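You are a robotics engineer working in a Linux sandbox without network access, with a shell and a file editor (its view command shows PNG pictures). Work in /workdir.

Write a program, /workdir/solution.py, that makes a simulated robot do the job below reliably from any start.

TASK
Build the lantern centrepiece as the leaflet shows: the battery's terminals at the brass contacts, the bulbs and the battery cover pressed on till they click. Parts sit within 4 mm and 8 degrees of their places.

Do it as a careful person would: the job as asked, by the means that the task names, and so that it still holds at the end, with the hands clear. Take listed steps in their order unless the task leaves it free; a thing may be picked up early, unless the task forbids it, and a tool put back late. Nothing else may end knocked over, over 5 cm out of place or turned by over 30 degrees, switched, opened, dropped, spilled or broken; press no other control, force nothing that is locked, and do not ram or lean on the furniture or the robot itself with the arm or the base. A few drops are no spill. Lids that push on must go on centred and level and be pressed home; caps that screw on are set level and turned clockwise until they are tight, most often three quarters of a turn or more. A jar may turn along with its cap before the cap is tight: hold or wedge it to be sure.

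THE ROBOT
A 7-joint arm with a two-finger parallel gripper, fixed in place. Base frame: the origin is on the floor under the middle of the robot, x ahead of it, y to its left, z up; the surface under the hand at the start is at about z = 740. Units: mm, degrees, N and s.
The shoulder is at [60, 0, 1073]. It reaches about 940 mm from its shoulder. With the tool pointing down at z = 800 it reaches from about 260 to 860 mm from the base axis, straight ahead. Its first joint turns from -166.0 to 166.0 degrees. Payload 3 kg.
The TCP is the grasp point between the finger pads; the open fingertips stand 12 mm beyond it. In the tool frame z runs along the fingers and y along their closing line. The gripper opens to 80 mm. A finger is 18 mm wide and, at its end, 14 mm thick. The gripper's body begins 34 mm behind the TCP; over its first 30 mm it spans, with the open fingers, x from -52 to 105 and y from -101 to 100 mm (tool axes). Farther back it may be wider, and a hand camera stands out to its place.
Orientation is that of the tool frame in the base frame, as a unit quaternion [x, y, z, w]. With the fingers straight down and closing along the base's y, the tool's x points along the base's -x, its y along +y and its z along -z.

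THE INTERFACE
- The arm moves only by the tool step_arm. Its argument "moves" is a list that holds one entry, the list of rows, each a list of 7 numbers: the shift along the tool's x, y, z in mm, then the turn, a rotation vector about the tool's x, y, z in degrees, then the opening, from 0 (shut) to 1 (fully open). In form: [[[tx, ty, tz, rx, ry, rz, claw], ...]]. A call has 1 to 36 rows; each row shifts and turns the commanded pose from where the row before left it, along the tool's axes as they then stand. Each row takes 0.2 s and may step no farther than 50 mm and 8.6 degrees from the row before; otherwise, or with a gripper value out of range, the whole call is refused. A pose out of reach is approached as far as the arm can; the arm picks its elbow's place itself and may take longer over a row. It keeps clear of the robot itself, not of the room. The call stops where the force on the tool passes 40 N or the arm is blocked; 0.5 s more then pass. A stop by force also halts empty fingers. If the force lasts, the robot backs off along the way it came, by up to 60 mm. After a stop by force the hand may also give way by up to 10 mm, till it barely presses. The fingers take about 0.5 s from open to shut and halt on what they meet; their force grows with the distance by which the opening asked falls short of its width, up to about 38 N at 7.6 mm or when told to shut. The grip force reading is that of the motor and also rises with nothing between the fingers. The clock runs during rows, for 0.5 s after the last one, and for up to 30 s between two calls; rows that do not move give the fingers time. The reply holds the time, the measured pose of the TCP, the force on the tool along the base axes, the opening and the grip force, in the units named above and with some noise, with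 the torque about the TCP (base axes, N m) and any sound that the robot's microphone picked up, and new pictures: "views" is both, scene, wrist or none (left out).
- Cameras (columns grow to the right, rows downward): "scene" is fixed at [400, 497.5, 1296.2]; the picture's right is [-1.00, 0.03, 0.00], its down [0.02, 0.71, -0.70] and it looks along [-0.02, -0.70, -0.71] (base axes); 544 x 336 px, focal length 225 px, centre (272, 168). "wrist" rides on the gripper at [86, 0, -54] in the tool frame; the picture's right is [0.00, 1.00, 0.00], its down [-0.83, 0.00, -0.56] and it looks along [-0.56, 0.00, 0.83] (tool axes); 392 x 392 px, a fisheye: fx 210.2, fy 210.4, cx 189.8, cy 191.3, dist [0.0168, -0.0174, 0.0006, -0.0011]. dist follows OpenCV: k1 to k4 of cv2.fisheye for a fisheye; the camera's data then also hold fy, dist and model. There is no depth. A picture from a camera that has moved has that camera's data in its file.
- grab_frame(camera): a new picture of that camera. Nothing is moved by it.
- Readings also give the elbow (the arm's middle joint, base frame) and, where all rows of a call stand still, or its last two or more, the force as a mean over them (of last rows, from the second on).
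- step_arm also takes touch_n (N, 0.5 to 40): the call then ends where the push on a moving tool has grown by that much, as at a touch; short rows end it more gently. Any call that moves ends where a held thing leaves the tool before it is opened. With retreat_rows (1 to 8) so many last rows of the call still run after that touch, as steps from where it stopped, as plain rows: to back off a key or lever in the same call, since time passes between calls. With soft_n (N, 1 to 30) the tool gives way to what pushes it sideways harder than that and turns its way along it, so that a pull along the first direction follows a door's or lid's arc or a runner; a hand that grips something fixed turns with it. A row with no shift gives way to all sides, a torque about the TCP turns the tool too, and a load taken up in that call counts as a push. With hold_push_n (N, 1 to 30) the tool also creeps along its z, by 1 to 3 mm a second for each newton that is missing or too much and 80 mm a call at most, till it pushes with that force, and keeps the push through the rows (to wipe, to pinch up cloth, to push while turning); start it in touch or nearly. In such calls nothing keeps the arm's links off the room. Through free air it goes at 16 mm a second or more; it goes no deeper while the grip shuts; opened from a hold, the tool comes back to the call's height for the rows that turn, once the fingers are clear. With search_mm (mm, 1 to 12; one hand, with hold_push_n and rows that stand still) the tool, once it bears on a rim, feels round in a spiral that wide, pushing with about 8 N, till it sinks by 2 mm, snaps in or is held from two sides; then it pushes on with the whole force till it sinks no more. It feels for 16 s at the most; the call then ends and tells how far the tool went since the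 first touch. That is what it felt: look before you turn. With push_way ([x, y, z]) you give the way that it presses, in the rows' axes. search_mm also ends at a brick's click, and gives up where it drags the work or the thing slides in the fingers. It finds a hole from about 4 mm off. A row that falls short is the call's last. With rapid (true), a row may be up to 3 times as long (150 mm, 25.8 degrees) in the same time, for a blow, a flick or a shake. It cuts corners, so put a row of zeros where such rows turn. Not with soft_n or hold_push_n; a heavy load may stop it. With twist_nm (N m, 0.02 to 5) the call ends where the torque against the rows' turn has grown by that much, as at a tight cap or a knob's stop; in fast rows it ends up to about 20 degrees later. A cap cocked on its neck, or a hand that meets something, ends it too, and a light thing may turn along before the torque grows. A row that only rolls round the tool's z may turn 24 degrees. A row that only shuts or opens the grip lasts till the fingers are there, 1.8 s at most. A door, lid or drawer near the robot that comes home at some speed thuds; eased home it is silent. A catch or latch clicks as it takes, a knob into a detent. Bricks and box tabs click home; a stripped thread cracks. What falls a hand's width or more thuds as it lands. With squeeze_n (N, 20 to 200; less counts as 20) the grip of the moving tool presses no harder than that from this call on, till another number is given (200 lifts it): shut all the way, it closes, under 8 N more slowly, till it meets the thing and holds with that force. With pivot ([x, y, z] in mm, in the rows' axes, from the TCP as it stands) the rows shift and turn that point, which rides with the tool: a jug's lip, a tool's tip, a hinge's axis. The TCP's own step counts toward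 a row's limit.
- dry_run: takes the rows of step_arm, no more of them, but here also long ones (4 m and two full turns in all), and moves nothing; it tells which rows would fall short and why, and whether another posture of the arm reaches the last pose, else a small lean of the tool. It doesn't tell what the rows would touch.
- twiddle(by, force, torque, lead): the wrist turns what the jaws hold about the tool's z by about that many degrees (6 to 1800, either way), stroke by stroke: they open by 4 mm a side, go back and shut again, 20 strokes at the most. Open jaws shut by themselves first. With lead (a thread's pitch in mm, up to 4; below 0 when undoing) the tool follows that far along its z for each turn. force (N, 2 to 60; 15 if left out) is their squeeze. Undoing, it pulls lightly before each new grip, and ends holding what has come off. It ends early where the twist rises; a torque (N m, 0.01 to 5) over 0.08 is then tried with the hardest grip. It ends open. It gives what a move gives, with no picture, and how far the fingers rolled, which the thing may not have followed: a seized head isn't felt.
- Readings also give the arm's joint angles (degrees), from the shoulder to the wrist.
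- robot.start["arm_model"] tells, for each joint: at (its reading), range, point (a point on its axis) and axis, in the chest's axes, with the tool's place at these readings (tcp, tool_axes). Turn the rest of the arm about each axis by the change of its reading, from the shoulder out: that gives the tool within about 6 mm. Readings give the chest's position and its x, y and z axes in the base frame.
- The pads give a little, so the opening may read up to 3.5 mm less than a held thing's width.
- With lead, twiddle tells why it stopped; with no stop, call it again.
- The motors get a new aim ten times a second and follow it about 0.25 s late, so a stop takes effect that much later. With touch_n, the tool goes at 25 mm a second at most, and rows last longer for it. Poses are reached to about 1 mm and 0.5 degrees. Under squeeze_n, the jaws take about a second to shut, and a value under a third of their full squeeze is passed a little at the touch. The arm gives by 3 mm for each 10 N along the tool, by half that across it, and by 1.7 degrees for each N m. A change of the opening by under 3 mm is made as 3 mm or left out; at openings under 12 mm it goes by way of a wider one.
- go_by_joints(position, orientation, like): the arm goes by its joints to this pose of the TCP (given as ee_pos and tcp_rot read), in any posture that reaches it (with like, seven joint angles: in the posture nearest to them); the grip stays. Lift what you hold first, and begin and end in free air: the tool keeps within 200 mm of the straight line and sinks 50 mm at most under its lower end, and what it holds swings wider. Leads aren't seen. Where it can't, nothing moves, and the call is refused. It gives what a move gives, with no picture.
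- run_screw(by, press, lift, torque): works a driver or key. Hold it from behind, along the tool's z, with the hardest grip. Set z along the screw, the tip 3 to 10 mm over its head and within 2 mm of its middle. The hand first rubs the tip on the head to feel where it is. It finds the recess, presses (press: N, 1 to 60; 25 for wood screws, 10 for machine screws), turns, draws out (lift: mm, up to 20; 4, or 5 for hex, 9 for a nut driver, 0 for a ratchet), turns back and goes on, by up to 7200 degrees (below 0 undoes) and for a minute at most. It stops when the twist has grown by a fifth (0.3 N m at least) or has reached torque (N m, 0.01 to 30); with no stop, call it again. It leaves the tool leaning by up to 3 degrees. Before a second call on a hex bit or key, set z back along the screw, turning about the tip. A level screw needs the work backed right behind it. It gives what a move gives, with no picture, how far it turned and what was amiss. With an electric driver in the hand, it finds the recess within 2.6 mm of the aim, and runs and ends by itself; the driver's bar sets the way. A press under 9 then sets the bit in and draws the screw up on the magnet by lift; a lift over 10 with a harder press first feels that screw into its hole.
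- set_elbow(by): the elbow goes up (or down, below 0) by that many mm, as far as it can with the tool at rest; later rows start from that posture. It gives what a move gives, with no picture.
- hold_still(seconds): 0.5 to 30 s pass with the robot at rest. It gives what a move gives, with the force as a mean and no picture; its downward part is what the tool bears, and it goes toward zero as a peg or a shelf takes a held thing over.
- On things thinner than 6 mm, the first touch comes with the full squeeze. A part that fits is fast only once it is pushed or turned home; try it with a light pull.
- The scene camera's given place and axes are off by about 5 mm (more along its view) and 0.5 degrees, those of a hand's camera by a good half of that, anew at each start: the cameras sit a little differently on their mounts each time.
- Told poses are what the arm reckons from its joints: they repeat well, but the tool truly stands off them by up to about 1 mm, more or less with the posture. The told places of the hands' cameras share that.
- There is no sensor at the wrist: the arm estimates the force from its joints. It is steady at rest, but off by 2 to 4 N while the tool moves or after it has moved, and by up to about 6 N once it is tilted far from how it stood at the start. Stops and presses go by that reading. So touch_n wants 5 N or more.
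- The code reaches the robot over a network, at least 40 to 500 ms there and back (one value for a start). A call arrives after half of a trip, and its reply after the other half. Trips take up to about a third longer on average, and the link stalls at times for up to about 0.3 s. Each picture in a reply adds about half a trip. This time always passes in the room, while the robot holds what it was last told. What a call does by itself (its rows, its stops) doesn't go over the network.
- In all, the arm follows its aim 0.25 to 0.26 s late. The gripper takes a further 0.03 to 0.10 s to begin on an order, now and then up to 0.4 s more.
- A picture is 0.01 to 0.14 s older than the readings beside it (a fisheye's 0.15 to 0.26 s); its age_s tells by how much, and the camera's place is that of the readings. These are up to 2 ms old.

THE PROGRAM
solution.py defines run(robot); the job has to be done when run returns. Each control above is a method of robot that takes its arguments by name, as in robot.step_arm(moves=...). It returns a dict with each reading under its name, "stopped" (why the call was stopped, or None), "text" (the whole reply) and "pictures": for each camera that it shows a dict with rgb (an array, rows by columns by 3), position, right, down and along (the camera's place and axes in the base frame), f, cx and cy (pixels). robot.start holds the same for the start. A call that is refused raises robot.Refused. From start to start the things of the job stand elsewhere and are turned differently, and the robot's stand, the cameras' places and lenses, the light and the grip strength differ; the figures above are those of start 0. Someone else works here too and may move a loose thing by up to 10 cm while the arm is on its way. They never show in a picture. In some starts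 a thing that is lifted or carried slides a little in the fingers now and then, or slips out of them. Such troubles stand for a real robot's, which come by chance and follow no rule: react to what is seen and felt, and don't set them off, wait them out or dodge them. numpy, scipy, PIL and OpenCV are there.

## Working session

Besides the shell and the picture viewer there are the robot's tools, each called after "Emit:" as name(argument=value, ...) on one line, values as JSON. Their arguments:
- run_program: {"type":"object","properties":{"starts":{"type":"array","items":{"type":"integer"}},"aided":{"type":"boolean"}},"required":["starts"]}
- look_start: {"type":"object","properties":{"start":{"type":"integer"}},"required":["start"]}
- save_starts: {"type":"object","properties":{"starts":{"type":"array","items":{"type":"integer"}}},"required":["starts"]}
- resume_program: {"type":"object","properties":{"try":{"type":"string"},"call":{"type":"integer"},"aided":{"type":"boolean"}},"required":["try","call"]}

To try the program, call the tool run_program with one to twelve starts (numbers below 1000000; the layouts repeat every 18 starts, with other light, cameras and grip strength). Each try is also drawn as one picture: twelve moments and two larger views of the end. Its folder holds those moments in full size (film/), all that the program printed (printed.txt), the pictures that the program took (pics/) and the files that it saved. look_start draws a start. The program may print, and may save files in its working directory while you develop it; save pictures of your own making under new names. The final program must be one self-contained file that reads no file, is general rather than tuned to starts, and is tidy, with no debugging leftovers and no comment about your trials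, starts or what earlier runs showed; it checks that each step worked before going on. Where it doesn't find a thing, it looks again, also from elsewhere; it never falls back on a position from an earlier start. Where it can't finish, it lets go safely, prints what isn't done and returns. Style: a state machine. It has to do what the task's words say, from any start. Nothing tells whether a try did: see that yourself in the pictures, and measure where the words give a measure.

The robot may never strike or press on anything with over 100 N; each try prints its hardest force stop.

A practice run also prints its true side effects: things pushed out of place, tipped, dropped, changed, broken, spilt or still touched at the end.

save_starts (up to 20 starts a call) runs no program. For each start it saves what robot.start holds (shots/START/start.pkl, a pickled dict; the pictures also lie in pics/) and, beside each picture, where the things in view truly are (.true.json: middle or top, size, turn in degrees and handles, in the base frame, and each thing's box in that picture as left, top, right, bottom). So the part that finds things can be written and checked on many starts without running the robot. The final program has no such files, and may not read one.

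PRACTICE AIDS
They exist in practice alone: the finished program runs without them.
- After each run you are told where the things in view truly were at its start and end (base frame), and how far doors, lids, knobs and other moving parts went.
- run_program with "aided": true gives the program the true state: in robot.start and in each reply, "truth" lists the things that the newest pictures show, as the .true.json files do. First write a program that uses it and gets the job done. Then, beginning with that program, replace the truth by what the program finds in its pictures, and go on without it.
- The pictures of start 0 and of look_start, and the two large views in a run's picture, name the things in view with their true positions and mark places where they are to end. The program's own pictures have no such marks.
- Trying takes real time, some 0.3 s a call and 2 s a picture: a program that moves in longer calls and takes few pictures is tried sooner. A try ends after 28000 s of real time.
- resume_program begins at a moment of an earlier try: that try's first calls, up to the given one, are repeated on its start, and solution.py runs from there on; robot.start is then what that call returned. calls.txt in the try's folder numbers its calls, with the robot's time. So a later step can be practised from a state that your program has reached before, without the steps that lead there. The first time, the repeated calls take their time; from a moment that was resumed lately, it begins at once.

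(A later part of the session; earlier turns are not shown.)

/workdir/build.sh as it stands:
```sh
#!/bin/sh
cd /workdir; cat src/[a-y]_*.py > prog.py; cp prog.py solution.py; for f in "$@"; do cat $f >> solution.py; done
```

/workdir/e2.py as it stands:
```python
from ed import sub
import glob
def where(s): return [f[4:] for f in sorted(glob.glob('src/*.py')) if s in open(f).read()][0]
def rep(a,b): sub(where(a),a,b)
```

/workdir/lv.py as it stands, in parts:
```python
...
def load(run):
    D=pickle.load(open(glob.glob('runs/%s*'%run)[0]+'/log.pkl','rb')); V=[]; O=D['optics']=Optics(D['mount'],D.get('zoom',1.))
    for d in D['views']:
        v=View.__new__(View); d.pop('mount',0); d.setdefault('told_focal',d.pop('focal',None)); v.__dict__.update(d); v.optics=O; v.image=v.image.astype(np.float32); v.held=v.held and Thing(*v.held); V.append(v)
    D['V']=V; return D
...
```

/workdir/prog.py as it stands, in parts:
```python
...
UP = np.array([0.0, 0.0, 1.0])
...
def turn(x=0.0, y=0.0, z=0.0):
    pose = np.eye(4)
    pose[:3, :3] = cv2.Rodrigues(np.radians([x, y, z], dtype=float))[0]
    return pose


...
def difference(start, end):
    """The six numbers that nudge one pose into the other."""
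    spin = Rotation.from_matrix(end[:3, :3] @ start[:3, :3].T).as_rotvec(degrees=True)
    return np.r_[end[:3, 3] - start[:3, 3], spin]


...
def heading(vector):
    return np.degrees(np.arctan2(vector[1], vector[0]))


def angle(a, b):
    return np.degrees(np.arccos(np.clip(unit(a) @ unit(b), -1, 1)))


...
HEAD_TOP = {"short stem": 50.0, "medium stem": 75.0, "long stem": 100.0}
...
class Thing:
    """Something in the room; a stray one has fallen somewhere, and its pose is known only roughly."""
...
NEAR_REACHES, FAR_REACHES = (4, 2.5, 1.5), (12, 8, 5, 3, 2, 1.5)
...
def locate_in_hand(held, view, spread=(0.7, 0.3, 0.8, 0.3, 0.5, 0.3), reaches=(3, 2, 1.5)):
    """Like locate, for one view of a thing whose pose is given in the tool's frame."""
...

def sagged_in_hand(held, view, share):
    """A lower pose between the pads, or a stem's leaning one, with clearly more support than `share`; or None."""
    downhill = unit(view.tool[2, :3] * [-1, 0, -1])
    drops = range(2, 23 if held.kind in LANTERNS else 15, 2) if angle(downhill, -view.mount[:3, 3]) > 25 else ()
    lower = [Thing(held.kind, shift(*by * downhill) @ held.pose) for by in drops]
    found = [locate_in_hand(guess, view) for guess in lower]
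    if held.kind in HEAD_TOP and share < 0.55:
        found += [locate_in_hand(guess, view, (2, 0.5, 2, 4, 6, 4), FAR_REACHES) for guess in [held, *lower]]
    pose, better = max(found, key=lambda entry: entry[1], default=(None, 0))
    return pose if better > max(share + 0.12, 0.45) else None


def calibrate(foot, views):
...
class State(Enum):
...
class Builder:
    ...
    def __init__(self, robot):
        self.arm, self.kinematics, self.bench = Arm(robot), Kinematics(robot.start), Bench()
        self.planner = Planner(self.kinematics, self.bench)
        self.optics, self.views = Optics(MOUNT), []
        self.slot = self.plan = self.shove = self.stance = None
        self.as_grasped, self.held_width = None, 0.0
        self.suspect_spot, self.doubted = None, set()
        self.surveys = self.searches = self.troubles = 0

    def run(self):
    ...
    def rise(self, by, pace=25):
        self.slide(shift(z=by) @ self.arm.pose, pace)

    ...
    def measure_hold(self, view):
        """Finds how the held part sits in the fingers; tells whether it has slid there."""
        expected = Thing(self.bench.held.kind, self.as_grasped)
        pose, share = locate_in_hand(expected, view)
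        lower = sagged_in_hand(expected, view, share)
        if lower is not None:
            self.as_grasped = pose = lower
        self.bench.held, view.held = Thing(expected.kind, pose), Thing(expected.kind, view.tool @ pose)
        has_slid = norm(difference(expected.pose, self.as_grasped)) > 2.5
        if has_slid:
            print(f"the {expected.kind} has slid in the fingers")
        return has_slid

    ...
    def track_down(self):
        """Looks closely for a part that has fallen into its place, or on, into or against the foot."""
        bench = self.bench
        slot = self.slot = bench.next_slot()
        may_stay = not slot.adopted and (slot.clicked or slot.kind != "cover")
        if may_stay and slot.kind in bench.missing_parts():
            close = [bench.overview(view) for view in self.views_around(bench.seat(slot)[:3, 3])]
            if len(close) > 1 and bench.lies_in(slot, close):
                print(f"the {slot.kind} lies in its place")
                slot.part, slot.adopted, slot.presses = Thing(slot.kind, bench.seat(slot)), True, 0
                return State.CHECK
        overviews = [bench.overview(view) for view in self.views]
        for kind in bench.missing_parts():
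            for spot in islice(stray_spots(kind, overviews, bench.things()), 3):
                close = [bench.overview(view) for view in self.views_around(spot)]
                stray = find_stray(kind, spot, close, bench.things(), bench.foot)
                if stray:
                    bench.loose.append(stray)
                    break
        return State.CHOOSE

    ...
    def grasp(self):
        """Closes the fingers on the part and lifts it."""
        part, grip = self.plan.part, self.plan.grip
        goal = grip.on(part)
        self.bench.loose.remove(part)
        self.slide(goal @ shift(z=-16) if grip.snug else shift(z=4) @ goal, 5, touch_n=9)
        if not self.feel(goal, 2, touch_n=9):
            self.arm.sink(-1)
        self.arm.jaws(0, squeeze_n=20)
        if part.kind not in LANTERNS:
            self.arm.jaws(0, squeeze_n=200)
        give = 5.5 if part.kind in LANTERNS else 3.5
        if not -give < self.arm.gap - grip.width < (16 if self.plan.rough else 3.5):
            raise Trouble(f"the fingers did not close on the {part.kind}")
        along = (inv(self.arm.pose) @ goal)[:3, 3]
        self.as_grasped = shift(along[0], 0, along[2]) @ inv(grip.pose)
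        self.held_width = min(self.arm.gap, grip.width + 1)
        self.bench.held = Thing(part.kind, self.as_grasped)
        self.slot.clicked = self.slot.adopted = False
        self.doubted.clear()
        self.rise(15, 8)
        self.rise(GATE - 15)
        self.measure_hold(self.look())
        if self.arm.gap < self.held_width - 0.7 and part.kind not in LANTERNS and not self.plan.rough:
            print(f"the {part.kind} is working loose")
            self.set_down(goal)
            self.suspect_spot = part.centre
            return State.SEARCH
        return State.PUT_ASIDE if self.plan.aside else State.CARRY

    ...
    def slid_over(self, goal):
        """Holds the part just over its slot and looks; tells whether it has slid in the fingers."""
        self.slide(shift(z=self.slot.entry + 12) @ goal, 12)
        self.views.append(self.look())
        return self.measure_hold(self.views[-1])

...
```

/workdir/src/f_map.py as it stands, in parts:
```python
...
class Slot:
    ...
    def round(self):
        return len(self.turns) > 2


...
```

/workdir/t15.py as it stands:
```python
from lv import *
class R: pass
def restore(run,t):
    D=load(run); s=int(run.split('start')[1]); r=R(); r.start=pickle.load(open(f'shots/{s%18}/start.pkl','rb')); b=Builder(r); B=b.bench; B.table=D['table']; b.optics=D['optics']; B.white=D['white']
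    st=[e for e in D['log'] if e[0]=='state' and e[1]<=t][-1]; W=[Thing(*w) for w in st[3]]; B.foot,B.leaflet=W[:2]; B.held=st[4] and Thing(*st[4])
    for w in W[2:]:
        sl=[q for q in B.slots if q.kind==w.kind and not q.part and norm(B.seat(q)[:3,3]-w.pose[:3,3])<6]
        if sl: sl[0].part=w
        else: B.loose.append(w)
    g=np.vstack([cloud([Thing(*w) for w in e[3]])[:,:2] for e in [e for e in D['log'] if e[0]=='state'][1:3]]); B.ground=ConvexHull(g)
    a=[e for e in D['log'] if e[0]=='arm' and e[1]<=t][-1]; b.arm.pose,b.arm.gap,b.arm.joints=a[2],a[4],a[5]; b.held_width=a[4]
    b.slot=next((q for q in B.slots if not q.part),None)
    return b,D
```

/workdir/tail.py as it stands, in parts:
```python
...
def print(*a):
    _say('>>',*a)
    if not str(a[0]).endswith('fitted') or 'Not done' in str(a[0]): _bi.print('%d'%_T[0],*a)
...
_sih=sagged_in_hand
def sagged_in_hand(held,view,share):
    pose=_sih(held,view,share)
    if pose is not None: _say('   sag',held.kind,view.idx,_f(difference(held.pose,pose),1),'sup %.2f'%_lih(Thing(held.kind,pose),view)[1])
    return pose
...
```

```bash
cd /workdir && cat src/a_geom.py
```

```text
"""Builds the lantern centrepiece: battery, cover, stems, bulbs, lanterns.

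The hand camera finds the parts by colour and fits their known shapes to the
edges in its pictures. A state machine then fetches, fits and checks one part
after the other. Poses are 4 x 4 matrices in the base frame (mm, degrees).
"""
from collections import Counter
from dataclasses import dataclass, replace
from enum import Enum, auto
from functools import lru_cache
from itertools import combinations, islice, product

import cv2
import numpy as np
from numpy.linalg import inv, norm
from scipy.spatial import ConvexHull, KDTree
from scipy.spatial.transform import Rotation

# ---------------------------------------------------------------- poses

UP = np.array([0.0, 0.0, 1.0])


def shift(x=0.0, y=0.0, z=0.0):
    pose = np.eye(4)
    pose[:3, 3] = x, y, z
    return pose


def turn(x=0.0, y=0.0, z=0.0):
    pose = np.eye(4)
    pose[:3, :3] = cv2.Rodrigues(np.radians([x, y, z], dtype=float))[0]
    return pose


def nudged(pose, step, pivot=None):
    """The pose shifted and turned by six numbers, given in its parent's axes."""
    pivot = pose[:3, 3] if pivot is None else pivot
    return shift(*(pivot + step[:3])) @ turn(*step[3:6]) @ shift(*-pivot) @ pose


def difference(start, end):
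    """The six numbers that nudge one pose into the other."""
    spin = Rotation.from_matrix(end[:3, :3] @ start[:3, :3].T).as_rotvec(degrees=True)
    return np.r_[end[:3, 3] - start[:3, 3], spin]


def slid(old, new):
    """The new pose at the height of the old one."""
    return shift(z=old[2, 3] - new[2, 3]) @ new


def apply(pose, points):
    return np.asarray(points, float) @ pose[:3, :3].T + pose[:3, 3]


def unit(vectors):
    return vectors / np.maximum(norm(vectors, axis=-1, keepdims=True), 1e-9)


def heading(vector):
    return np.degrees(np.arctan2(vector[1], vector[0]))


def angle(a, b):
    return np.degrees(np.arccos(np.clip(unit(a) @ unit(b), -1, 1)))


def hand(yaw, tilt=0.0):
    """Fingers down and the camera looking toward yaw; a positive tilt raises the camera."""
    return turn(z=yaw) @ turn(y=180 + tilt)


# ---------------------------------------------------------------- shapes

class Piece:
    """A convex solid of one colour, with points strung along its edges."""

    def __init__(self, colour, corners, spacing=2.0, creases=False):
        self.colour, self.corners = colour, np.array(corners, float)
        self.centre = (self.corners.min(0) + self.corners.max(0)) / 2
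        self.radius = norm(self.corners - self.centre, axis=1).max()
        hull = ConvexHull(self.corners)
        self.planes = np.unique(hull.equations.round(5), axis=0)
        edges = []
        for face, others in enumerate(hull.neighbors):
            for k, other in enumerate(others):
                planes = hull.equations[[face, other]]
                bend = planes[0, :3] @ planes[1, :3]
                if other < face or bend > 0.9999:
                    continue
                a, b = self.corners[np.delete(hull.simplices[face], k)]
                count = round(norm(b - a) / spacing + 0.25)
                for along in (np.arange(count) + 0.5) / max(count, 1):
                    edges.append((a + (b - a) * along, unit(b - a), planes, creases and bend < 0.5))
        self.points, self.tangents, self.faces, self.crease = map(np.array, zip(*edges))

    def outline(self, eye):
        """Edge points that show from the eye, their tangents, and which are creases."""
        front = (self.faces @ np.r_[eye, 1] > 0).sum(1)
        keep = (front == 1) | (front == 2) & self.crease
        points, tangents = self.points[keep], self.tangents[keep]
        sense = np.sign((np.cross(tangents, points - eye) * (points - self.centre)).sum(1))
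        return points, tangents * sense[:, None], front[keep] == 2

    def hides(self, eye, points, margin=0.02):
        """Which of the points lie in or behind this piece, as seen from the eye."""
        near = self.planes @ np.r_[eye, 1] - margin
        far = points @ self.planes[:, :3].T + self.planes[:, 3] - margin
        with np.errstate(divide="ignore", invalid="ignore"):
            crossing = near / (near - far)
        enters = np.where(near > 0, crossing, 0).max(1)
        leaves = np.where(far > 0, crossing, 1).min(1)
        return ~((near > 0) & (far > 0)).any(1) & (enters <= leaves)


def box(xs, ys, zs):
    return list(product(xs, ys, zs))


def lathe(*profile, at=(0, 0), sides=28):
    """Corners of a round body with this profile of (radius, height)."""
    turns = np.linspace(0, 2 * np.pi, sides, endpoint=False)
    return [(at[0] + r * np.cos(a), at[1] + r * np.sin(a), z) for r, z in profile for a in turns]


def rod(radius, bottom, top, **options):
    return lathe((radius, bottom), (radius, top), **options)


TABLE = 740.0
FOOT_TOP = 27.8
SOCKET_FLOOR = 7.8
HOLES = [(x, 30.4) for x in (-140, -70, 0, 70, 140)]
POCKET_Y = -22.5
HEAD_TOP = {"short stem": 50.0, "medium stem": 75.0, "long stem": 100.0}
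LANTERNS = ("white lantern", "yellow lantern", "red lantern")
ANGULAR = ("foot", "holder", "battery", "cover")
PIN = 8.0


def foot_shape():
    face = FOOT_TOP + 0.05, FOOT_TOP + 0.1
    holes = [Piece("hole", rod(6, *face, at=hole, sides=20)) for hole in HOLES]
    pocket = [Piece("hole", box((-x, x), (POCKET_Y - y, POCKET_Y + y), face), 4)
              for x, y in ((25.5, 14), (13, 25))]
    return [Piece("wood", box((-169.7, 169.7), (-57.35, 57.35), (0, FOOT_TOP)), 8)] + holes + pocket


def battery_shape():
    return [Piece("navy", box((-23.3, 20.5), (-12.55, 12.55), (0.3, 16)), creases=True),
            Piece("yellow", box((8.5, 20.8), (-12.8, 12.8), (16.05, 16.1)))]


def cover_shape():
    return [Piece("black", box((-29.8, 29.8), (-28.8, 28.8), (3.5, 6.5)), 3),
            Piece("black", box((-15.5, 15.5), (-6.55, 6.55), (6.5, 20.1)), creases=True)]


def stem_shape(top):
    return [Piece("brass", rod(5.75, 0.3, top - 11.6, sides=20)),
            Piece("brass", rod(13.6, top - 11.6, top - 0.3), creases=True),
            Piece("black", rod(3.8, top - 0.3, top + PIN - 0.5, sides=12))]


def bulb_shape():
    dome = [(6.05, 16.3)] + [(6.05 * np.cos(a), 23 + 5.6 * np.sin(a)) for a in np.radians([0, 25, 50, 72])]
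    return [Piece("white", rod(7.85, 0.3, 16.3, sides=24)), Piece("cream", lathe(*dome, sides=16), 1.5),
            Piece("hole", rod(4.1, 0.2, 0.25, sides=16), 1.5)]


def lantern_shape(colour):
    arc = np.radians(np.linspace(-66, 66, 11))
    globe = lathe(*zip(27.2 * np.cos(arc), 23.5 + 23.15 * np.sin(arc) / np.sin(arc[-1])), sides=24)
    return [Piece(colour, globe, 5)] + [Piece("hole", rod(9, z, z + 0.05, sides=20)) for z in (0.25, 46.7)]


SHAPES = {
    "foot": foot_shape(), "battery": battery_shape(), "cover": cover_shape(), "bulb": bulb_shape(),
    **{kind: stem_shape(top) for kind, top in HEAD_TOP.items()},
    **{kind: lantern_shape(kind.split()[0]) for kind in LANTERNS},
    "holder": [Piece("black", box((-120, 120), (-25, 25), (0, 20)), 8)],
    "leaflet": [Piece("paper", box((-210, 210), (0, 190), (0,)) + box((-210, 210), (153, 190), (265,)), 12)],
}

MOUNT = shift(86.2, 0, -53.4) @ turn(y=-34.22) @ turn(z=90)


@lru_cache(maxsize=None)
def fingertips(gap):
    """The black tips, without the outline of their soft pads."""
    pieces = []
    for side in (-1, 1):
        y = side * (gap / 2 + np.array([0, 3.2, 8.9]))
        pieces += [Piece("black", box((-10, 9.2), y[[0, 2]], (-5.45, 8.4)), 1.2),
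                   Piece(None, box((-10.2, 9.3), y[:2] - [0.1 * side, 0], (-5.6, 8.5)), 10)]
    return pieces


@lru_cache(maxsize=None)
def hand_shape(gap):
    """The hand as its own camera sees it."""
    pieces = [Piece("hand", box((-40, 22), (-400, 400), (-90, -33)), 50)]
    for side in (-1, 1):
        y = side * (gap / 2 + np.array([0, 14, 10, 27]))
        pieces += [Piece("hand", box((-9, 9), y[:2], (-6, 9.6)), 10),
                   Piece("hand", box((-9, 9), y[[2, 1]], (-5,)) + box((-9, 9), y[2:], (-24, -34)), 10)]
    return pieces


def extent(shape):
    corners = np.vstack([piece.corners for piece in shape])
    return corners.min(0), corners.max(0)


MIDDLE = {kind: np.mean(extent(shape), axis=0) for kind, shape in SHAPES.items()}


@dataclass(eq=False)
class Thing:
    """Something in the room; a stray one has fallen somewhere, and its pose is known only roughly."""
    kind: str
    pose: np.ndarray
    stray: bool = False

    @property
    def shape(self):
        return SHAPES[self.kind]

    @property
    def centre(self):
        return apply(self.pose, MIDDLE[self.kind])


def floor_under(points, foot):
    """The height of the foot's top or of the table, whichever is under each point."""
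    local = apply(inv(foot.pose), points)[..., :2]
    return foot.pose[2, 3] + FOOT_TOP * (abs(local) < extent(foot.shape)[1][:2] - 3).all(-1)
```

```bash
cd /workdir && export OMP_NUM_THREADS=1 OPENBLAS_NUM_THREADS=1 && cat > t80.py <<'E'
"""lean search on logged bulb views"""
from lv import *
part=int(sys.argv[1]); out=[]
for k,f in enumerate(sorted(glob.glob('runs/0[23]*/log.pkl'))):
    run=f.split('/')[1]
    if int(run[:3])<27 or k%2!=part: continue
    try: D=load(run)
    except Exception as e: print(run,e); continue
    for e in [e for e in D['log'] if e[0]=='hold' and e[2]=='bulb']:
        v=D['V'][e[5][-1]]; h=Thing('bulb',e[3]); c=Thing(e[2],v.tool@e[4]).centre
        tr=[t for t in v.truth or [] if t['name']=='bulb' and norm(np.array(t['centre'])-c)<20]
        p0,s0=locate_in_hand(h,v)
        C={a:locate_in_hand(Thing(h.kind,turn(y=a)@h.pose),v,(1,.3,1,.5,2,.5),(4,2.5,1.5)) for a in range(-12,13,3)}
        out.append((run,v.idx,h,v.tool,tr[0] if tr else None,(p0,s0),C))
pickle.dump(out,open('v/bo%d.pkl'%part,'wb')); print(len(out))
E
(timeout 560 python t80.py 0 & timeout 560 python t80.py 1; wait)
```

```text
356
363
```

```bash
cd /workdir && export OMP_NUM_THREADS=1 OPENBLAS_NUM_THREADS=1 && grep -n "def fitting_stance" -A32 src/e_plan.py; grep -n "def target" -A25 src/f_map.py
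```

```text
144:    def target(self, slot, views):
145-        """The slot's seat, measured on its stem if it has one that is in sight; None if that stem is not there."""
146-        stem = slot.stem and slot.stem.part
147-        if not stem or all(edges_in_sight(stem, view, self.things(stem) + [view.held]) < 20 for view in views):
148-            return self.seat(slot)
149-        pose, shares = locate(stem, views, (0.8, 0.8, 0.5, 0.5, 0.5, 0), self.things(stem), pivot=stem.pose[:3, 3])
150-        return pose @ shift(z=HEAD_TOP[stem.kind]) if shares.max() > 0.35 else None
151-
152-    def lies_in(self, slot, overviews):
153-        """Whether the pictures show, by colour and outline, a part of the slot's kind in or just over its seat."""
154-        guesses = [Thing(slot.kind, shift(z=z) @ self.seat(slot)) for z in (0, 4, 8)]
155-        return any(borne_out(guess, overviews, self.things(), (1, 1, 1.5, 0, 0, 0.5))[1] > 0.2 for guess in guesses)
156-
157-    def standing_proud(self, slot, views):
158-        """How far the slot's part stands over its seat, or None if the pictures do not show it there."""
159-        seat, others = self.seat(slot), self.things(slot.part)
160-        found = []
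161-        for z in (0, 4, 8):
162-            pose, shares = locate(Thing(slot.kind, shift(z=z) @ seat), views, (1, 1, 1.5, 0, 0, 0.5), others)
163-            found.append((shares.max(initial=0) - 0.015 * z, pose[2, 3] - seat[2, 3]))
164-        share, height = max(found)
165-        return height if share > 0.44 else None
166-
167-
168-# ---------------------------------------------------------------- planning
169-
```

```bash
cd /workdir && export OMP_NUM_THREADS=1 OPENBLAS_NUM_THREADS=1 && cat > t81.py <<'E'
from lv import *
O=pickle.load(open('v/bo0.pkl','rb'))+pickle.load(open('v/bo1.pkl','rb')); G=[]
for run,idx,h,tool,tr,(p0,s0),C in O:
    rel=round(heading([-h.pose[2,2],h.pose[0,2]])); pose,s=max(C.values(),key=lambda e:e[1]); G.append(s-s0)
    if s-s0>.1 or tr and tr['tilt']>1 and abs(angle((tool@p0)[:3,2],UP)-tr['tilt'])>2.5:
        e=[norm(Thing(h.kind,tool@q).centre-tr['centre']) for q in(p0,pose)] if tr else (-1,-1)
        print(run,idx,'rel',rel,'%.2f %.2f'%(s0,s),difference(h.pose,pose).round(1)[[0,1,2,4]],'tilt nom %.1f got %.1f true %s'%(angle((tool@p0)[:3,2],UP),angle((tool@pose)[:3,2],UP),tr and tr['tilt']),'err %.1f %.1f'%tuple(e))
print(np.percentile(G,(50,90,95,98)))
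E
python t81.py | tail -60; grep -n "def fitting_stance" -A32 src/f_map.py
```

```text
034_start216 71 rel -45 0.60 0.72 [-1.9  0.   0.6 -5.8] tilt nom 0.4 got 6.1 true None err -1.0 -1.0
034_start216 72 rel -45 0.60 0.75 [-1.9  0.   0.6 -5.7] tilt nom 0.3 got 5.4 true None err -1.0 -1.0
034_start216 85 rel 78 0.70 0.90 [-0.5 -0.  -0.5 -3.2] tilt nom 0.1 got 3.0 true None err -1.0 -1.0
034_start216 86 rel 78 0.43 0.84 [-0.9  0.  -0.9 -8.7] tilt nom 0.3 got 8.8 true None err -1.0 -1.0
034_start218 82 rel 68 0.58 0.71 [2.5 0.1 1.4 9.4] tilt nom 92.6 got 83.1 true None err -1.0 -1.0
034_start218 84 rel 68 0.74 0.85 [-0.8 -0.1 -0.6 -2.5] tilt nom 0.3 got 2.8 true None err -1.0 -1.0
034_start220 65 rel 12 0.75 0.90 [ 0.5 -0.  -0.2  2.8] tilt nom 0.2 got 3.0 true None err -1.0 -1.0
034_start220 67 rel 12 0.77 0.92 [ 0.6 -0.  -0.1  2.8] tilt nom 0.1 got 2.9 true None err -1.0 -1.0
034_start220 92 rel 90 0.72 0.82 [-0.5 -0.  -0.8 -2.9] tilt nom 0.2 got 3.0 true None err -1.0 -1.0
034_start222 78 rel -53 0.56 0.68 [-0.8  0.   1.2 -5.5] tilt nom 0.1 got 5.5 true None err -1.0 -1.0
034_start222 92 rel 90 0.81 0.93 [-0.3  0.1 -0.6 -3.1] tilt nom 0.0 got 3.1 true None err -1.0 -1.0
034_start222 93 rel 90 0.75 0.87 [-0.8  0.1 -0.9 -5.5] tilt nom 0.4 got 5.1 true None err -1.0 -1.0
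027_start110 87 rel 78 0.75 0.88 [-0.7  0.1 -0.6 -2.7] tilt nom 0.2 got 2.7 true None err -1.0 -1.0
027_start110 88 rel 78 0.74 0.86 [-0.8  0.1 -0.8 -3.1] tilt nom 0.3 got 2.9 true None err -1.0 -1.0
027_start112 71 rel 12 0.78 0.90 [ 0.6  0.  -0.1  2.9] tilt nom 0.1 got 2.9 true None err -1.0 -1.0
027_start112 73 rel 12 0.77 0.94 [ 0.7  0.  -0.1  3. ] tilt nom 0.3 got 3.0 true None err -1.0 -1.0
027_start112 96 rel 90 0.71 0.88 [-0.1  0.  -0.5 -3.2] tilt nom 0.2 got 3.0 true None err -1.0 -1.0
027_start112 97 rel 90 0.70 0.88 [-0.6  0.1 -0.8 -5.6] tilt nom 0.2 got 5.4 true None err -1.0 -1.0
027_start114 89 rel 90 0.80 0.91 [-0.6  0.  -0.7 -2.8] tilt nom 0.3 got 2.6 true None err -1.0 -1.0
027_start114 90 rel 90 0.75 0.89 [-0.6  0.  -0.7 -2.9] tilt nom 0.3 got 2.7 true None err -1.0 -1.0
027_start116 90 rel 90 0.71 0.86 [-0.1 -0.  -0.4 -3.2] tilt nom 0.1 got 3.1 true None err -1.0 -1.0
027_start116 91 rel 90 0.74 0.89 [-0.1 -0.  -0.3 -3.1] tilt nom 0.1 got 2.9 true None err -1.0 -1.0
027_start118 80 rel -45 0.62 0.75 [-1.4  0.   0.8 -5.6] tilt nom 93.0 got 87.5 true None err -1.0 -1.0
028_start120 82 rel 78 0.82 0.92 [-0.6 -0.  -0.7 -2.7] tilt nom 93.0 got 95.7 true None err -1.0 -1.0
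028_start122 95 rel 90 0.65 0.85 [ 0.1  0.1  0.  -3.1] tilt nom 0.3 got 3.0 true None err -1.0 -1.0
028_start122 96 rel 90 0.60 0.82 [-0.3  0.1 -0.5 -5.8] tilt nom 0.3 got 5.7 true None err -1.0 -1.0
028_start122 232 rel 12 0.15 0.53 [-2.   0.   0.1 -9.3] tilt nom 0.3 got 9.5 true None err -1.0 -1.0
028_start124 103 rel -62 0.56 0.67 [ 0.4  0.1  1.4 -2.5] tilt nom 93.0 got 90.5 true None err -1.0 -1.0
028_start124 104 rel -62 0.51 0.66 [ 0.2  0.1  1.4 -2.7] tilt nom 93.2 got 90.5 true None err -1.0 -1.0
029_start122 99 rel 90 0.69 0.82 [ 0.  -0.1 -0.  -2.7] tilt nom 92.9 got 95.6 true None err -1.0 -1.0
029_start122 100 rel 90 0.61 0.90 [ 0.1 -0.1 -0.  -3.1] tilt nom 0.2 got 3.1 true None err -1.0 -1.0
029_start122 101 rel 90 0.54 0.83 [-0.3 -0.1 -0.6 -5.8] tilt nom 0.6 got 5.4 true None err -1.0 -1.0
031_start208 82 rel -45 0.65 0.77 [-1.4 -0.   1.  -5.2] tilt nom 0.3 got 5.0 true None err -1.0 -1.0
031_start208 83 rel -45 0.66 0.79 [-1.4 -0.   1.  -5.3] tilt nom 0.0 got 5.3 true None err -1.0 -1.0
033_start204 27 rel 68 0.46 0.59 [ 2.2 -0.1  0.7 11.5] tilt nom 0.2 got 11.3 true None err -1.0 -1.0
033_start204 28 rel 68 0.38 0.71 [ -1.4  -0.   -1.2 -11.8] tilt nom 0.1 got 11.9 true None err -1.0 -1.0
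033_start204 34 rel -53 0.60 0.70 [-1.4 -0.   0.5 -5.2] tilt nom 0.1 got 5.2 true None err -1.0 -1.0
033_start204 39 rel 78 0.68 0.87 [-0.9  0.1 -1.  -3.2] tilt nom 0.4 got 3.6 true None err -1.0 -1.0
033_start204 40 rel 78 0.69 0.82 [-0.9  0.1 -1.  -3.2] tilt nom 0.4 got 3.6 true None err -1.0 -1.0
033_start204 45 rel 90 0.74 0.91 [-0.5 -0.  -1.  -3.3] tilt nom 0.3 got 3.4 true None err -1.0 -1.0
033_start204 46 rel 90 0.76 0.91 [-0.6 -0.  -1.  -3.2] tilt nom 0.4 got 2.9 true None err -1.0 -1.0
034_start213 76 rel 78 0.61 0.73 [-0.9 -0.  -0.9 -2.5] tilt nom 0.2 got 2.5 true None err -1.0 -1.0
034_start213 77 rel 78 0.69 0.81 [-0.8 -0.  -0.9 -2.6] tilt nom 0.2 got 2.6 true None err -1.0 -1.0
034_start213 82 rel 78 0.71 0.84 [-1.1  0.  -1.2 -2.7] tilt nom 0.3 got 3.0 true None err -1.0 -1.0
034_start213 87 rel 78 0.66 0.87 [ 1.6 -0.1  1.3  8.9] tilt nom 92.5 got 83.6 true None err -1.0 -1.0
034_start213 88 rel 78 0.76 0.86 [-1.2 -0.  -1.2 -2.5] tilt nom 0.3 got 2.4 true None err -1.0 -1.0
034_start213 89 rel 78 0.78 0.90 [-1.3 -0.  -1.3 -2.6] tilt nom 0.3 got 2.5 true None err -1.0 -1.0
034_start213 90 rel 78 0.72 0.88 [-1.3 -0.  -1.3 -2.6] tilt nom 0.2 got 2.8 true None err -1.0 -1.0
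034_start213 91 rel 78 0.70 0.81 [-1.3 -0.  -1.3 -2.7] tilt nom 0.4 got 2.3 true None err -1.0 -1.0
034_start215 85 rel -53 0.59 0.72 [-1.  -0.   0.1 -3.4] tilt nom 0.2 got 3.2 true None err -1.0 -1.0
034_start215 106 rel 135 0.39 0.72 [ 0.3 -0.   4.2 12.5] tilt nom 93.2 got 80.6 true None err -1.0 -1.0
034_start215 107 rel 135 0.26 0.54 [ 0.6 -0.1  3.6  9.6] tilt nom 92.9 got 83.2 true None err -1.0 -1.0
034_start221 65 rel 0 0.70 0.86 [ 0.6 -0.1 -0.5  3.2] tilt nom 0.1 got 3.3 true None err -1.0 -1.0
037_start225 75 rel -53 0.59 0.70 [ 2.1 -0.  -1.6  8.8] tilt nom 0.2 got 8.7 true None err -1.0 -1.0
037_start225 81 rel -62 0.65 0.76 [ 2.7 -0.  -1.9 11.9] tilt nom 0.1 got 11.7 true None err -1.0 -1.0
037_start225 82 rel -62 0.51 0.75 [ 3.2  0.  -1.6 12.3] tilt nom 0.4 got 12.6 true None err -1.0 -1.0
037_start225 93 rel -75 0.64 0.80 [-0.7 -0.  -0.  -3. ] tilt nom 0.2 got 3.0 true None err -1.0 -1.0
037_start225 94 rel -75 0.61 0.80 [-0.8  0.  -0.  -3.2] tilt nom 0.2 got 3.1 true None err -1.0 -1.0
037_start225 95 rel -75 0.63 0.80 [-0.8 -0.  -0.  -3.2] tilt nom 0.2 got 3.1 true None err -1.0 -1.0
[0.03 0.12 0.15 0.21]
214:    def fitting_stance(self, slot, held, width, but=()):
215-        """The best way to hold this thing into its slot, or None."""
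216-        seat = self.bench.seat(slot)
217-        seat = shift(z=self.release_height(seat @ inv(held.pose))) @ seat
218-        poses = [seat @ turn(z=yaw) for yaw in slot.turns]
219-        return best(self.placings(held, width, poses, self.bench.right_at(slot), but))
220-
221-    def pressing_stance(self, slot):
222-        """The best way to set the closed fingertips on top of the slot's part, or None."""
223-        under_top = slot.part.pose @ shift(z=extent(slot.part.shape)[1][2] - 5)
224-        leans = list(product(range(0, 360, 15), (0, 12, -12, 24, -24)))
225-        tools = [under_top @ hand(yaw, tilt) @ shift(z=-17) for yaw, tilt in leans]
226-        stances = self.space().stances(tools, 0, self.bench.right_at(slot) + [slot.part], 60)
227-        return best(stance and replace(stance, cost=stance.cost + abs(tilt))
228-                    for stance, (_, tilt) in zip(stances, leans))
229-
230-    def ways_to_take(self, part, but=(), touched=()):
231-        touched = [*self.bench.with_support(part), *touched]
232-        plans, options = [], grips(part, floor_under(part.centre, self.bench.foot))
233-        for width in {grip.width for grip in options}:
234-            group = [grip for grip in options if grip.width == width]
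235-            stances = self.space(*but).stances([grip.on(part) for grip in group], width, touched,
236-                                               body=LEAN_BODY if group[0].snug else BODY)
237-            plans += [Plan(part, grip, stance, grip.cost + stance.cost)
238-                      for grip, stance in zip(group, stances) if stance]
239-        return sorted(plans, key=lambda plan: plan.cost)
240-
241-    def direct_plan(self, slot, plans, but=()):
242-        """The cheapest of these plans by which their part also goes into the slot."""
243-        chosen, tried = None, set()
244-        for plan in plans:
245-            cost = plan.cost + plan.grip.fitting_cost
246-            key = tuple((plan.grip.pose[2] if slot.round else plan.grip.pose).round(2).flat)
```

```bash
cd /workdir && export OMP_NUM_THREADS=1 OPENBLAS_NUM_THREADS=1 && cat > e4.py <<'E'
from e2 import *
rep('''def sagged_in_hand(held, view, share):
    """A lower pose between the pads, or a stem's leaning one, with clearly more support than `share`; or None."""
''','''def sagged_in_hand(held, view, share, knocked):
    """A lower pose between the pads, or a stem's leaning one, with clearly more support than `share`; or None."""
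''')
rep('''        found += [locate_in_hand(guess, view, (2, 0.5, 2, 4, 6, 4), FAR_REACHES) for guess in [held, *lower]]
''','''        found += [locate_in_hand(guess, view, (2, 0.5, 2, 4, 6, 4), FAR_REACHES) for guess in [held, *lower]]
    if held.kind in HEAD_TOP and knocked:
        swung = [Thing(held.kind, turn(y=by) @ held.pose) for by in range(-12, 13, 3)]
        found += [locate_in_hand(guess, view, (1, 0.3, 1, 0.5, 2, 0.5), NEAR_REACHES) for guess in swung]
''')
rep('''sagged_in_hand(expected, view, share)
''','''sagged_in_hand(expected, view, share, knocked=self.misses > 0)
''')
rep('''        self.surveys = self.searches = self.troubles = 0
''','''        self.surveys = self.searches = self.troubles = self.misses = 0
''')
rep('''        self.slot.clicked = self.slot.adopted = False
        self.doubted.clear()
''','''        self.slot.clicked = self.slot.adopted = False
        self.misses = 0
        self.doubted.clear()
''')
rep('''                return State.CHECK
            if self.slid_over(tool):
                self.rise(33)
                return State.CARRY
''','''                return State.CHECK
            self.misses += 1
            if self.slid_over(tool) and self.misses < 14:
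                self.rise(33)
                return State.CARRY
            if self.misses >= 14:
                break
''')
E
python e4.py; sed -i 's/def sagged_in_hand(held,view,share):/def sagged_in_hand(held,view,share,knocked):/; s/pose=_sih(held,view,share)/pose=_sih(held,view,share,knocked)/' tail.py; ./build.sh tail.py; diff prog.py v/final_v8.py; cat lg.sh
```

```text
472c472
< def sagged_in_hand(held, view, share, knocked):
---
> def sagged_in_hand(held, view, share):
480,482d479
<     if held.kind in HEAD_TOP and knocked:
<         swung = [Thing(held.kind, turn(y=by) @ held.pose) for by in range(-12, 13, 3)]
<         found += [locate_in_hand(guess, view, (1, 0.3, 1, 0.5, 2, 0.5), NEAR_REACHES) for guess in swung]
1672c1669
<         self.surveys = self.searches = self.troubles = self.misses = 0
---
>         self.surveys = self.searches = self.troubles = 0
1823c1820
<         lower = sagged_in_hand(expected, view, share, knocked=self.misses > 0)
---
>         lower = sagged_in_hand(expected, view, share)
1987d1983
<         self.misses = 0
2046,2047c2042
<             self.misses += 1
<             if self.slid_over(tool) and self.misses < 14:
---
>             if self.slid_over(tool):
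2050,2051d2044
<             if self.misses >= 14:
<                 break
#!/bin/sh
# lg.sh RUN from to : log excerpt
awk -v a=$2 -v b=$3 '$1+0>=a && $1+0<=b' runs/$1/log.txt | sed -e 's/: the force on the tool changed by as much as was asked; the commanded pose now lies on the row.s line, as far along as the tool got \[\]//' -e 's/  */ /g' -e 's/-0\.00 /0 /g; s/ 0\.00/ 0/g; s/-0\.00\]/0]/' | cut -c1-${4:-170}
```

Emit:
run_program(starts=[236,245])

```text
start 236: the program ran to its end; ended at 1000 s after 787 calls; force stops 0; side effects: none; picture: runs/039_start236/film.png
truly, at the start (base frame, mm): oak centrepiece foot middle [465.0, 115.0, 754.0], turned 176.0 degrees; short stem middle [676.0, 282.0, 769.0], turned -126.0 degrees; small white lantern middle [649.0, -253.0, 763.0], turned -128.0 degrees; medium stem middle [733.0, 296.0, 781.0], turned 179.0 degrees; small yellow lantern middle [525.0, -28.0, 763.0], turned 180.0 degrees; long stem middle [518.0, 611.0, 794.0], turned -114.0 degrees; small red lantern middle [600.0, -55.0, 763.0], turned 90.0 degrees; medium stem middle [819.0, 443.0, 781.0], turned 178.0 degrees; small yellow lantern middle [674.0, -136.0, 763.0], turned -60.0 degrees; short stem middle [517.0, 243.0, 769.0], turned -139.0 degrees; small white lantern middle [447.0, -225.0, 763.0], turned 38.0 degrees; block battery middle [727.0, 18.0, 748.0], turned 2.0 degrees; lantern bulb middle [609.0, 239.0, 748.0], turned 20.0 degrees; lantern bulb middle [432.0, 373.0, 748.0], turned 26.0 degrees; lantern bulb middle [496.0, 457.0, 748.0], turned 19.0 degrees; lantern bulb middle [572.0, 343.0, 748.0], turned -165.0 degrees
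truly, at the end (base frame, mm): oak centrepiece foot middle [465.0, 117.0, 754.0], turned 176.0 degrees; short stem middle [323.0, 95.0, 777.0], turned 49.0 degrees; small white lantern middle [601.0, 77.0, 821.0], turned -113.0 degrees; medium stem middle [532.0, 82.0, 789.0], turned 172.0 degrees; small yellow lantern middle [392.0, 91.0, 846.0], turned 100.0 degrees; long stem middle [462.0, 86.0, 802.0], turned -151.0 degrees; small red lantern middle [462.0, 86.0, 871.0], turned 72.0 degrees; medium stem middle [393.0, 91.0, 789.0], turned -2.0 degrees; small yellow lantern middle [533.0, 83.0, 846.0], turned -48.0 degrees; small white lantern middle [321.0, 95.0, 821.0], turned 112.0 degrees; lantern bulb middle [323.0, 95.0, 813.0], turned 88.0 degrees; battery cover middle [466.0, 139.0, 776.0], turned 176.0 degrees
181 medium stem put aside
485 pressing the bulb home
608 pressing the bulb home
679 pressing the bulb home
757 pressing the bulb home
789 the white lantern is not where it was seen
1000 The centrepiece is built.

start 245: the program ran to its end; ended at 1235 s after 750 calls; force stops 0; side effects: none; picture: runs/039_start245/film.png
truly, at the start (base frame, mm): oak centrepiece foot middle [517.0, 85.0, 754.0], turned -95.0 degrees; short stem middle [520.0, 457.0, 769.0], turned -120.0 degrees; small white lantern middle [706.0, -314.0, 763.0], turned 63.0 degrees; medium stem middle [664.0, 534.0, 781.0], turned -33.0 degrees; small yellow lantern middle [573.0, -144.0, 763.0], turned 47.0 degrees; long stem middle [458.0, 526.0, 794.0], turned -16.0 degrees; small red lantern middle [722.0, -184.0, 763.0], turned -117.0 degrees; medium stem middle [791.0, 293.0, 781.0], turned -59.0 degrees; small yellow lantern middle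 [829.0, -177.0, 763.0], turned 132.0 degrees; short stem middle [741.0, 564.0, 769.0], turned 78.0 degrees; small white lantern middle [571.0, -251.0, 763.0], turned 101.0 degrees; block battery middle [697.0, 87.0, 748.0], turned -21.0 degrees; lantern bulb middle [563.0, 310.0, 748.0], turned -175.0 degrees; lantern bulb middle [492.0, 307.0, 748.0], turned 2.0 degrees; lantern bulb middle [576.0, 471.0, 748.0], turned -28.0 degrees; lantern bulb middle [612.0, 336.0, 748.0], turned -25.0 degrees
truly, at the end (base frame, mm): oak centrepiece foot middle [517.0, 85.0, 754.0], turned -95.0 degrees; short stem middle [560.0, 222.0, 777.0], turned -174.0 degrees; small white lantern middle [535.0, -58.0, 821.0], turned 119.0 degrees; medium stem middle [553.0, 152.0, 789.0], turned -44.0 degrees; small yellow lantern middle [553.0, 152.0, 846.0], turned -2.0 degrees; long stem middle [547.0, 83.0, 802.0], turned -63.0 degrees; small red lantern middle [547.0, 83.0, 871.0], turned -76.0 degrees; medium stem middle [541.0, 13.0, 789.0], turned -70.0 degrees; small yellow lantern middle [542.0, 12.0, 846.0], turned 157.0 degrees; short stem middle [535.0, -57.0, 777.0], turned -155.0 degrees; small white lantern middle [561.0, 223.0, 821.0], turned 160.0 degrees; battery cover middle [494.0, 87.0, 776.0], turned -95.0 degrees; stem holder middle [720.0, 360.0, 750.0], turned -90.0 degrees
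340 medium stem put aside
781 bulb put aside
884 bulb put aside
1234 The centrepiece is built.
```

```bash
cd /workdir && grep -E "INSERT|CHECK|PRESS|>>|sag|  !" runs/039_start236/log.txt | sed -e 's/: the force on the tool changed by as much as was asked; the commanded pose now lies on the row.s line, as far along as the tool got//' -e 's/  */ /g' | cut -c1-150 | sed -n 1,90p
```

```text
 128.7 INSERT call 61 battery
 138.6 CHECK call 69 battery
 141.0 >> battery fitted
 177.3 ! stopped in row 20 [] [539.5 -155.7 809.3] F [-0.7 0.7 0.4] gap 26.8
 181.2 >> medium stem put aside
 204.7 INSERT call 108 cover
 212.0 ! stopped in row 5 [] [466.4 139.0 787.2] F [-0.6 0.0 0.2] gap 31.4
 217.1 ! None ['heard: snap'] [466.3 139.1 785.9] F [-4.0 -1.0 13.2] gap 31.4
 221.8 CHECK call 123 cover
 224.1 >> cover fitted
 244.8 INSERT call 139 short stem
 258.6 CHECK call 148 short stem
 260.9 >> short stem fitted
 285.2 INSERT call 165 short stem
 295.0 ! stopped in row 17 [] [322.9 95.3 793.0] F [-1.3 0.4 1.7] gap 26.6
 297.7 CHECK call 173 short stem
 300.0 >> short stem fitted
 324.3 INSERT call 189 medium stem
 338.9 CHECK call 198 medium stem
 341.2 >> medium stem fitted
 369.8 INSERT call 218 medium stem
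 379.5 ! stopped in row 17 [] [393.5 91.2 817.9] F [-0.2 1.2 0.1] gap 26.6
 382.2 CHECK call 226 medium stem
 384.7 >> medium stem fitted
 412.5 INSERT call 245 long stem
 426.2 CHECK call 254 long stem
 428.6 >> long stem fitted
 456.3 INSERT call 272 bulb
 465.4 ! stopped in row 10 [] [612.1 79.4 815.6] F [-1.0 1.3 0.5] gap 15.0
 483.3 CHECK call 295 bulb
 485.7 PRESS call 297 bulb
 485.7 >> pressing the bulb home
 496.6 ! stopped in row 12 [] [601.7 77.4 841.3] F [-1.9 1.2 0.5] gap 0.0
 503.8 ! None ['heard: snap'] [602.5 77.5 839.6] F [-2.0 1.9 13.3] gap 0.0
 508.5 CHECK call 313 bulb
 510.8 >> bulb fitted
 534.2 INSERT call 330 bulb
 541.9 ! stopped in row 8 [] [323.4 104.1 814.9] F [-3.0 -0.5 2.8] gap 15.2
 547.0 ! None ['heard: snap'] [323.6 104.4 811.9] F [-3.2 -0.8 14.0] gap 15.2
 550.7 CHECK call 344 bulb
 553.0 >> bulb fitted
 580.5 INSERT call 363 bulb
 589.4 ! stopped in row 9 [] [536.3 73.3 840.8] F [0.1 3.5 0.5] gap 15.0
 605.8 CHECK call 384 bulb
 608.3 PRESS call 386 bulb
 608.3 >> pressing the bulb home
 618.5 ! stopped in row 11 [] [533.4 81.1 866.1] F [-1.7 0.9 0.2] gap 0.0
 624.6 ! None ['heard: snap'] [533.5 81.8 864.5] F [-2.0 0.9 12.6] gap 0.0
 629.3 CHECK call 401 bulb
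 631.7 >> bulb fitted
 658.3 INSERT call 419 bulb
 666.3 ! stopped in row 9 [] [391.4 97.1 836.3] F [-1.8 -1.7 3.5] gap 15.4
 677.2 CHECK call 435 bulb
 679.5 PRESS call 437 bulb
 679.5 >> pressing the bulb home
 687.7 ! stopped in row 11 [] [393.4 92.3 866.1] F [-0.8 1.8 0.8] gap 0.0
 692.8 ! None ['heard: snap'] [394.7 92.4 864.2] F [-0.9 1.6 12.9] gap 0.0
 697.5 CHECK call 451 bulb
 699.9 >> bulb fitted
 727.9 INSERT call 471 bulb
 734.9 ! stopped in row 4 [] [462.8 93.7 866.3] F [-2.1 -2.1 1.1] gap 15.4
 742.5 ! stopped in row 9 [] [462.9 92.8 859.5] F [-1.6 -1.2 2.5] gap 15.4
 755.3 CHECK call 495 bulb
 757.6 PRESS call 497 bulb
 757.6 >> pressing the bulb home
 766.3 ! stopped in row 11 [] [463.8 87.0 891.2] F [-1.2 1.8 1.1] gap 0.0
 772.4 ! None ['heard: snap'] [463.5 87.1 889.4] F [-1.8 1.1 13.2] gap 0.0
 777.1 CHECK call 512 bulb
 779.4 >> bulb fitted
 789.9 >> the white lantern is not where it was seen
 820.7 INSERT call 540 white lantern
 833.1 ! stopped in row 23 [] [603.2 77.9 821.6] F [-0.6 0.1 -1.0] gap 50.0
 835.8 CHECK call 548 white lantern
 838.1 >> white lantern fitted
 860.7 INSERT call 563 white lantern
 871.6 ! stopped in row 23 [] [321.1 94.6 822.0] F [-1.1 -0.1 1.6] gap 50.2
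 874.2 CHECK call 571 white lantern
 876.7 >> white lantern fitted
 899.9 INSERT call 587 yellow lantern
 911.5 ! stopped in row 24 [] [532.7 81.8 847.0] F [-1.5 0.8 -0.7] gap 49.8
 914.2 CHECK call 595 yellow lantern
 916.5 >> yellow lantern fitted
 938.6 INSERT call 610 yellow lantern
 950.1 ! stopped in row 24 [] [392.2 91.4 846.2] F [-1.2 0.5 -1.5] gap 49.6
 952.8 CHECK call 618 yellow lantern
 955.1 >> yellow lantern fitted
 974.5 INSERT call 632 red lantern
 985.7 ! stopped in row 23 [] [462.2 87.1 871.4] F [-1.7 1.3 0.7] gap 49.4
 988.5 CHECK call 640 red lantern
 990.8 >> red lantern fitted
```

```bash
cd /workdir && cat mkres3.py; echo ----; cat mkres2.py; echo ----; cat resume.py | cut -c1-260 | head -40; echo ---; sed -n 310,345p runs/038_start236/calls.txt | cut -c1-150; cat off.py
```

```text
"""mkres3.py RUN t : resume tail for the state that ended at or before t, going on with a search round the hand"""
from mkres2 import write
from t15 import *
run,t=sys.argv[1],float(sys.argv[2]); b,D=restore(run,t)
write(b,int(run.split('start')[1]),sys.argv[3] if len(sys.argv)>3 else 'State.SEARCH','self.suspect_spot=self.arm.pose[:3,3]; self.surveys=1')
print([l.strip() for l in open(f'runs/{run}/calls.txt') if abs(float(l.split()[1])-t)<3])
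----
from t55 import *
def write(b,s,first='State.CHOOSE',extra=''):
    B=b.bench; S=pickle.load(open(f'shots/{s%18}/start.pkl','rb')); S={k:S[k] for k in('arm_model','chest position','chest axes')}
    P=lambda x:(x.kind,x.pose.tolist())
    st=dict(start=S,mount=b.optics.mount.tolist(),zoom=float(b.optics.zoom),table=float(B.table),white=B.white.tolist(),ground=B.ground.points[B.ground.vertices].tolist(),foot=P(B.foot),leaflet=P(B.leaflet),loose=[P(x) for x in B.loose],slots=[q.part and P(q.part) for q in B.slots])
    open('resume.py','w').write('\n_ST=%r\n'%st+'''
_init=Builder.__init__
def _i(self,robot):
    robot.start.update(_ST['start']); _init(self,robot); B=self.bench; T=lambda w:Thing(w[0],np.array(w[1]))
    self.optics=Optics(np.array(_ST['mount']),_ST['zoom']); B.table=_ST['table']; B.white=np.array(_ST['white']); B.ground=ConvexHull(np.array(_ST['ground']))
    B.foot,B.leaflet,B.loose=T(_ST['foot']),T(_ST['leaflet']),[T(w) for w in _ST['loose']]; self.arm.opening=self.arm.gap/80
    for q,w in zip(B.slots,_ST['slots']): q.part=w and T(w); q.clicked=bool(w)
    self.slot=B.next_slot(); %s
Builder.__init__=_i
Builder.survey=lambda self:%s
'''%(extra,first))
if __name__=='__main__':
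    R=Run('030_start208',(613,98,-91)).cal(); b,B=builder(R,208); B.ground=ConvexHull(cloud(B.things())[:,:2])
    print([(t.kind,t.centre.round()) for t in B.things()])
    B.loose=[t for t in B.loose if t.kind not in('battery','cover','short stem','medium stem')]; fill(B,range(5))
    write(b,208,'State.SEARCH','self.suspect_spot=self.arm.pose[:3,3]; self.surveys=1')
----

_ST={'start': {'arm_model': {'at': [16.05, -27.17, 0.39, 158.62, 0.28, 48.49, 16.35], 'range': [[-164.0, 164.0], [-99.0, 99.0], [-164.0, 164.0], [6.0, 174.0], [-164.0, 164.0], [-33.0, 179.0], [-209.0, 119.0]], 'point': [[60.0, 0.0, 0.0], [60.0, 0.0, 0.0], [-78

_init=Builder.__init__
def _i(self,robot):
    robot.start.update(_ST['start']); _init(self,robot); B=self.bench; T=lambda w:Thing(w[0],np.array(w[1]))
    self.optics=Optics(np.array(_ST['mount']),_ST['zoom']); B.table=_ST['table']; B.white=np.array(_ST['white']); B.ground=ConvexHull(np.array(_ST['ground']))
    B.foot,B.leaflet,B.loose=T(_ST['foot']),T(_ST['leaflet']),[T(w) for w in _ST['loose']]; self.arm.opening=self.arm.gap/80
    for q,w in zip(B.slots,_ST['slots']): q.part=w and T(w); q.clicked=bool(w)
    self.slot=B.next_slot(); self.suspect_spot=self.arm.pose[:3,3]; self.surveys=1
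Builder.__init__=_i
Builder.survey=lambda self:State.SEARCH
---
310 414.8 s grab_frame
311 415.9 s step_arm
312 416.8 s step_arm
313 417.6 s step_arm
314 419.2 s step_arm
315 420.0 s step_arm
316 421.1 s hold_still
317 421.3 s grab_frame
318 422.4 s step_arm
319 423.3 s step_arm
320 424.1 s step_arm
321 425.8 s step_arm
322 426.7 s step_arm
323 427.9 s hold_still
324 428.0 s grab_frame
325 429.1 s step_arm
326 429.9 s step_arm
327 430.8 s step_arm
328 432.5 s step_arm
329 433.3 s step_arm
330 434.4 s hold_still
331 434.5 s grab_frame
332 435.8 s step_arm
333 436.8 s go_by_joints
334 438.0 s hold_still
335 438.1 s grab_frame
336 439.7 s step_arm
337 440.8 s hold_still
338 441.0 s grab_frame
339 442.2 s step_arm
340 443.0 s step_arm
341 443.8 s step_arm
342 445.8 s step_arm
343 446.9 s step_arm
344 448.0 s hold_still
345 448.1 s grab_frame
"""rebuilds a clean run's views offline"""
from dev import *
import os
class Run:
    def __init__(s,run,foot):
        s.dir='runs/'+run; s.nums=sorted(int(os.path.basename(f).split('_')[0]) for f in glob.glob(s.dir+'/pics/*_wrist.png'))[1:]
        s.calls=[(int(l.split()[0]),float(l.split()[1])) for l in open(s.dir+'/calls.txt') if 'grab_frame' in l]
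        s.optics=Optics(MOUNT); s.foot=Thing('foot',shift(foot[0],foot[1],740)@turn(z=foot[2]))
    def view(s,n,gap=80,held=None): return View(pic(s.dir+'/pics/%03d_wrist.png'%n),gap,s.optics,held)
    def call(s,n): return s.calls[s.nums.index(n)]
    def cal(s):
        # the four close views after the sweep
        V=[s.view(n) for n in s.nums[:26]]; k=next(i for i,v in enumerate(V) if v.tool[2,3]<740+200)
        m,z,p,sh=calibrate(s.foot,V[k:k+4]); s.optics.mount,s.optics.zoom,s.foot.pose=m,z,p; s.table=p[2,3]
        s.white=table_colour(V[:7]); s.first=V[:k+4]; print('cal',s.nums[k:k+4],sh,p[:3,3],z); return s
    def over(s,n,gap=80): return Overview(s.view(n,gap),s.white,s.table,s.foot)
```

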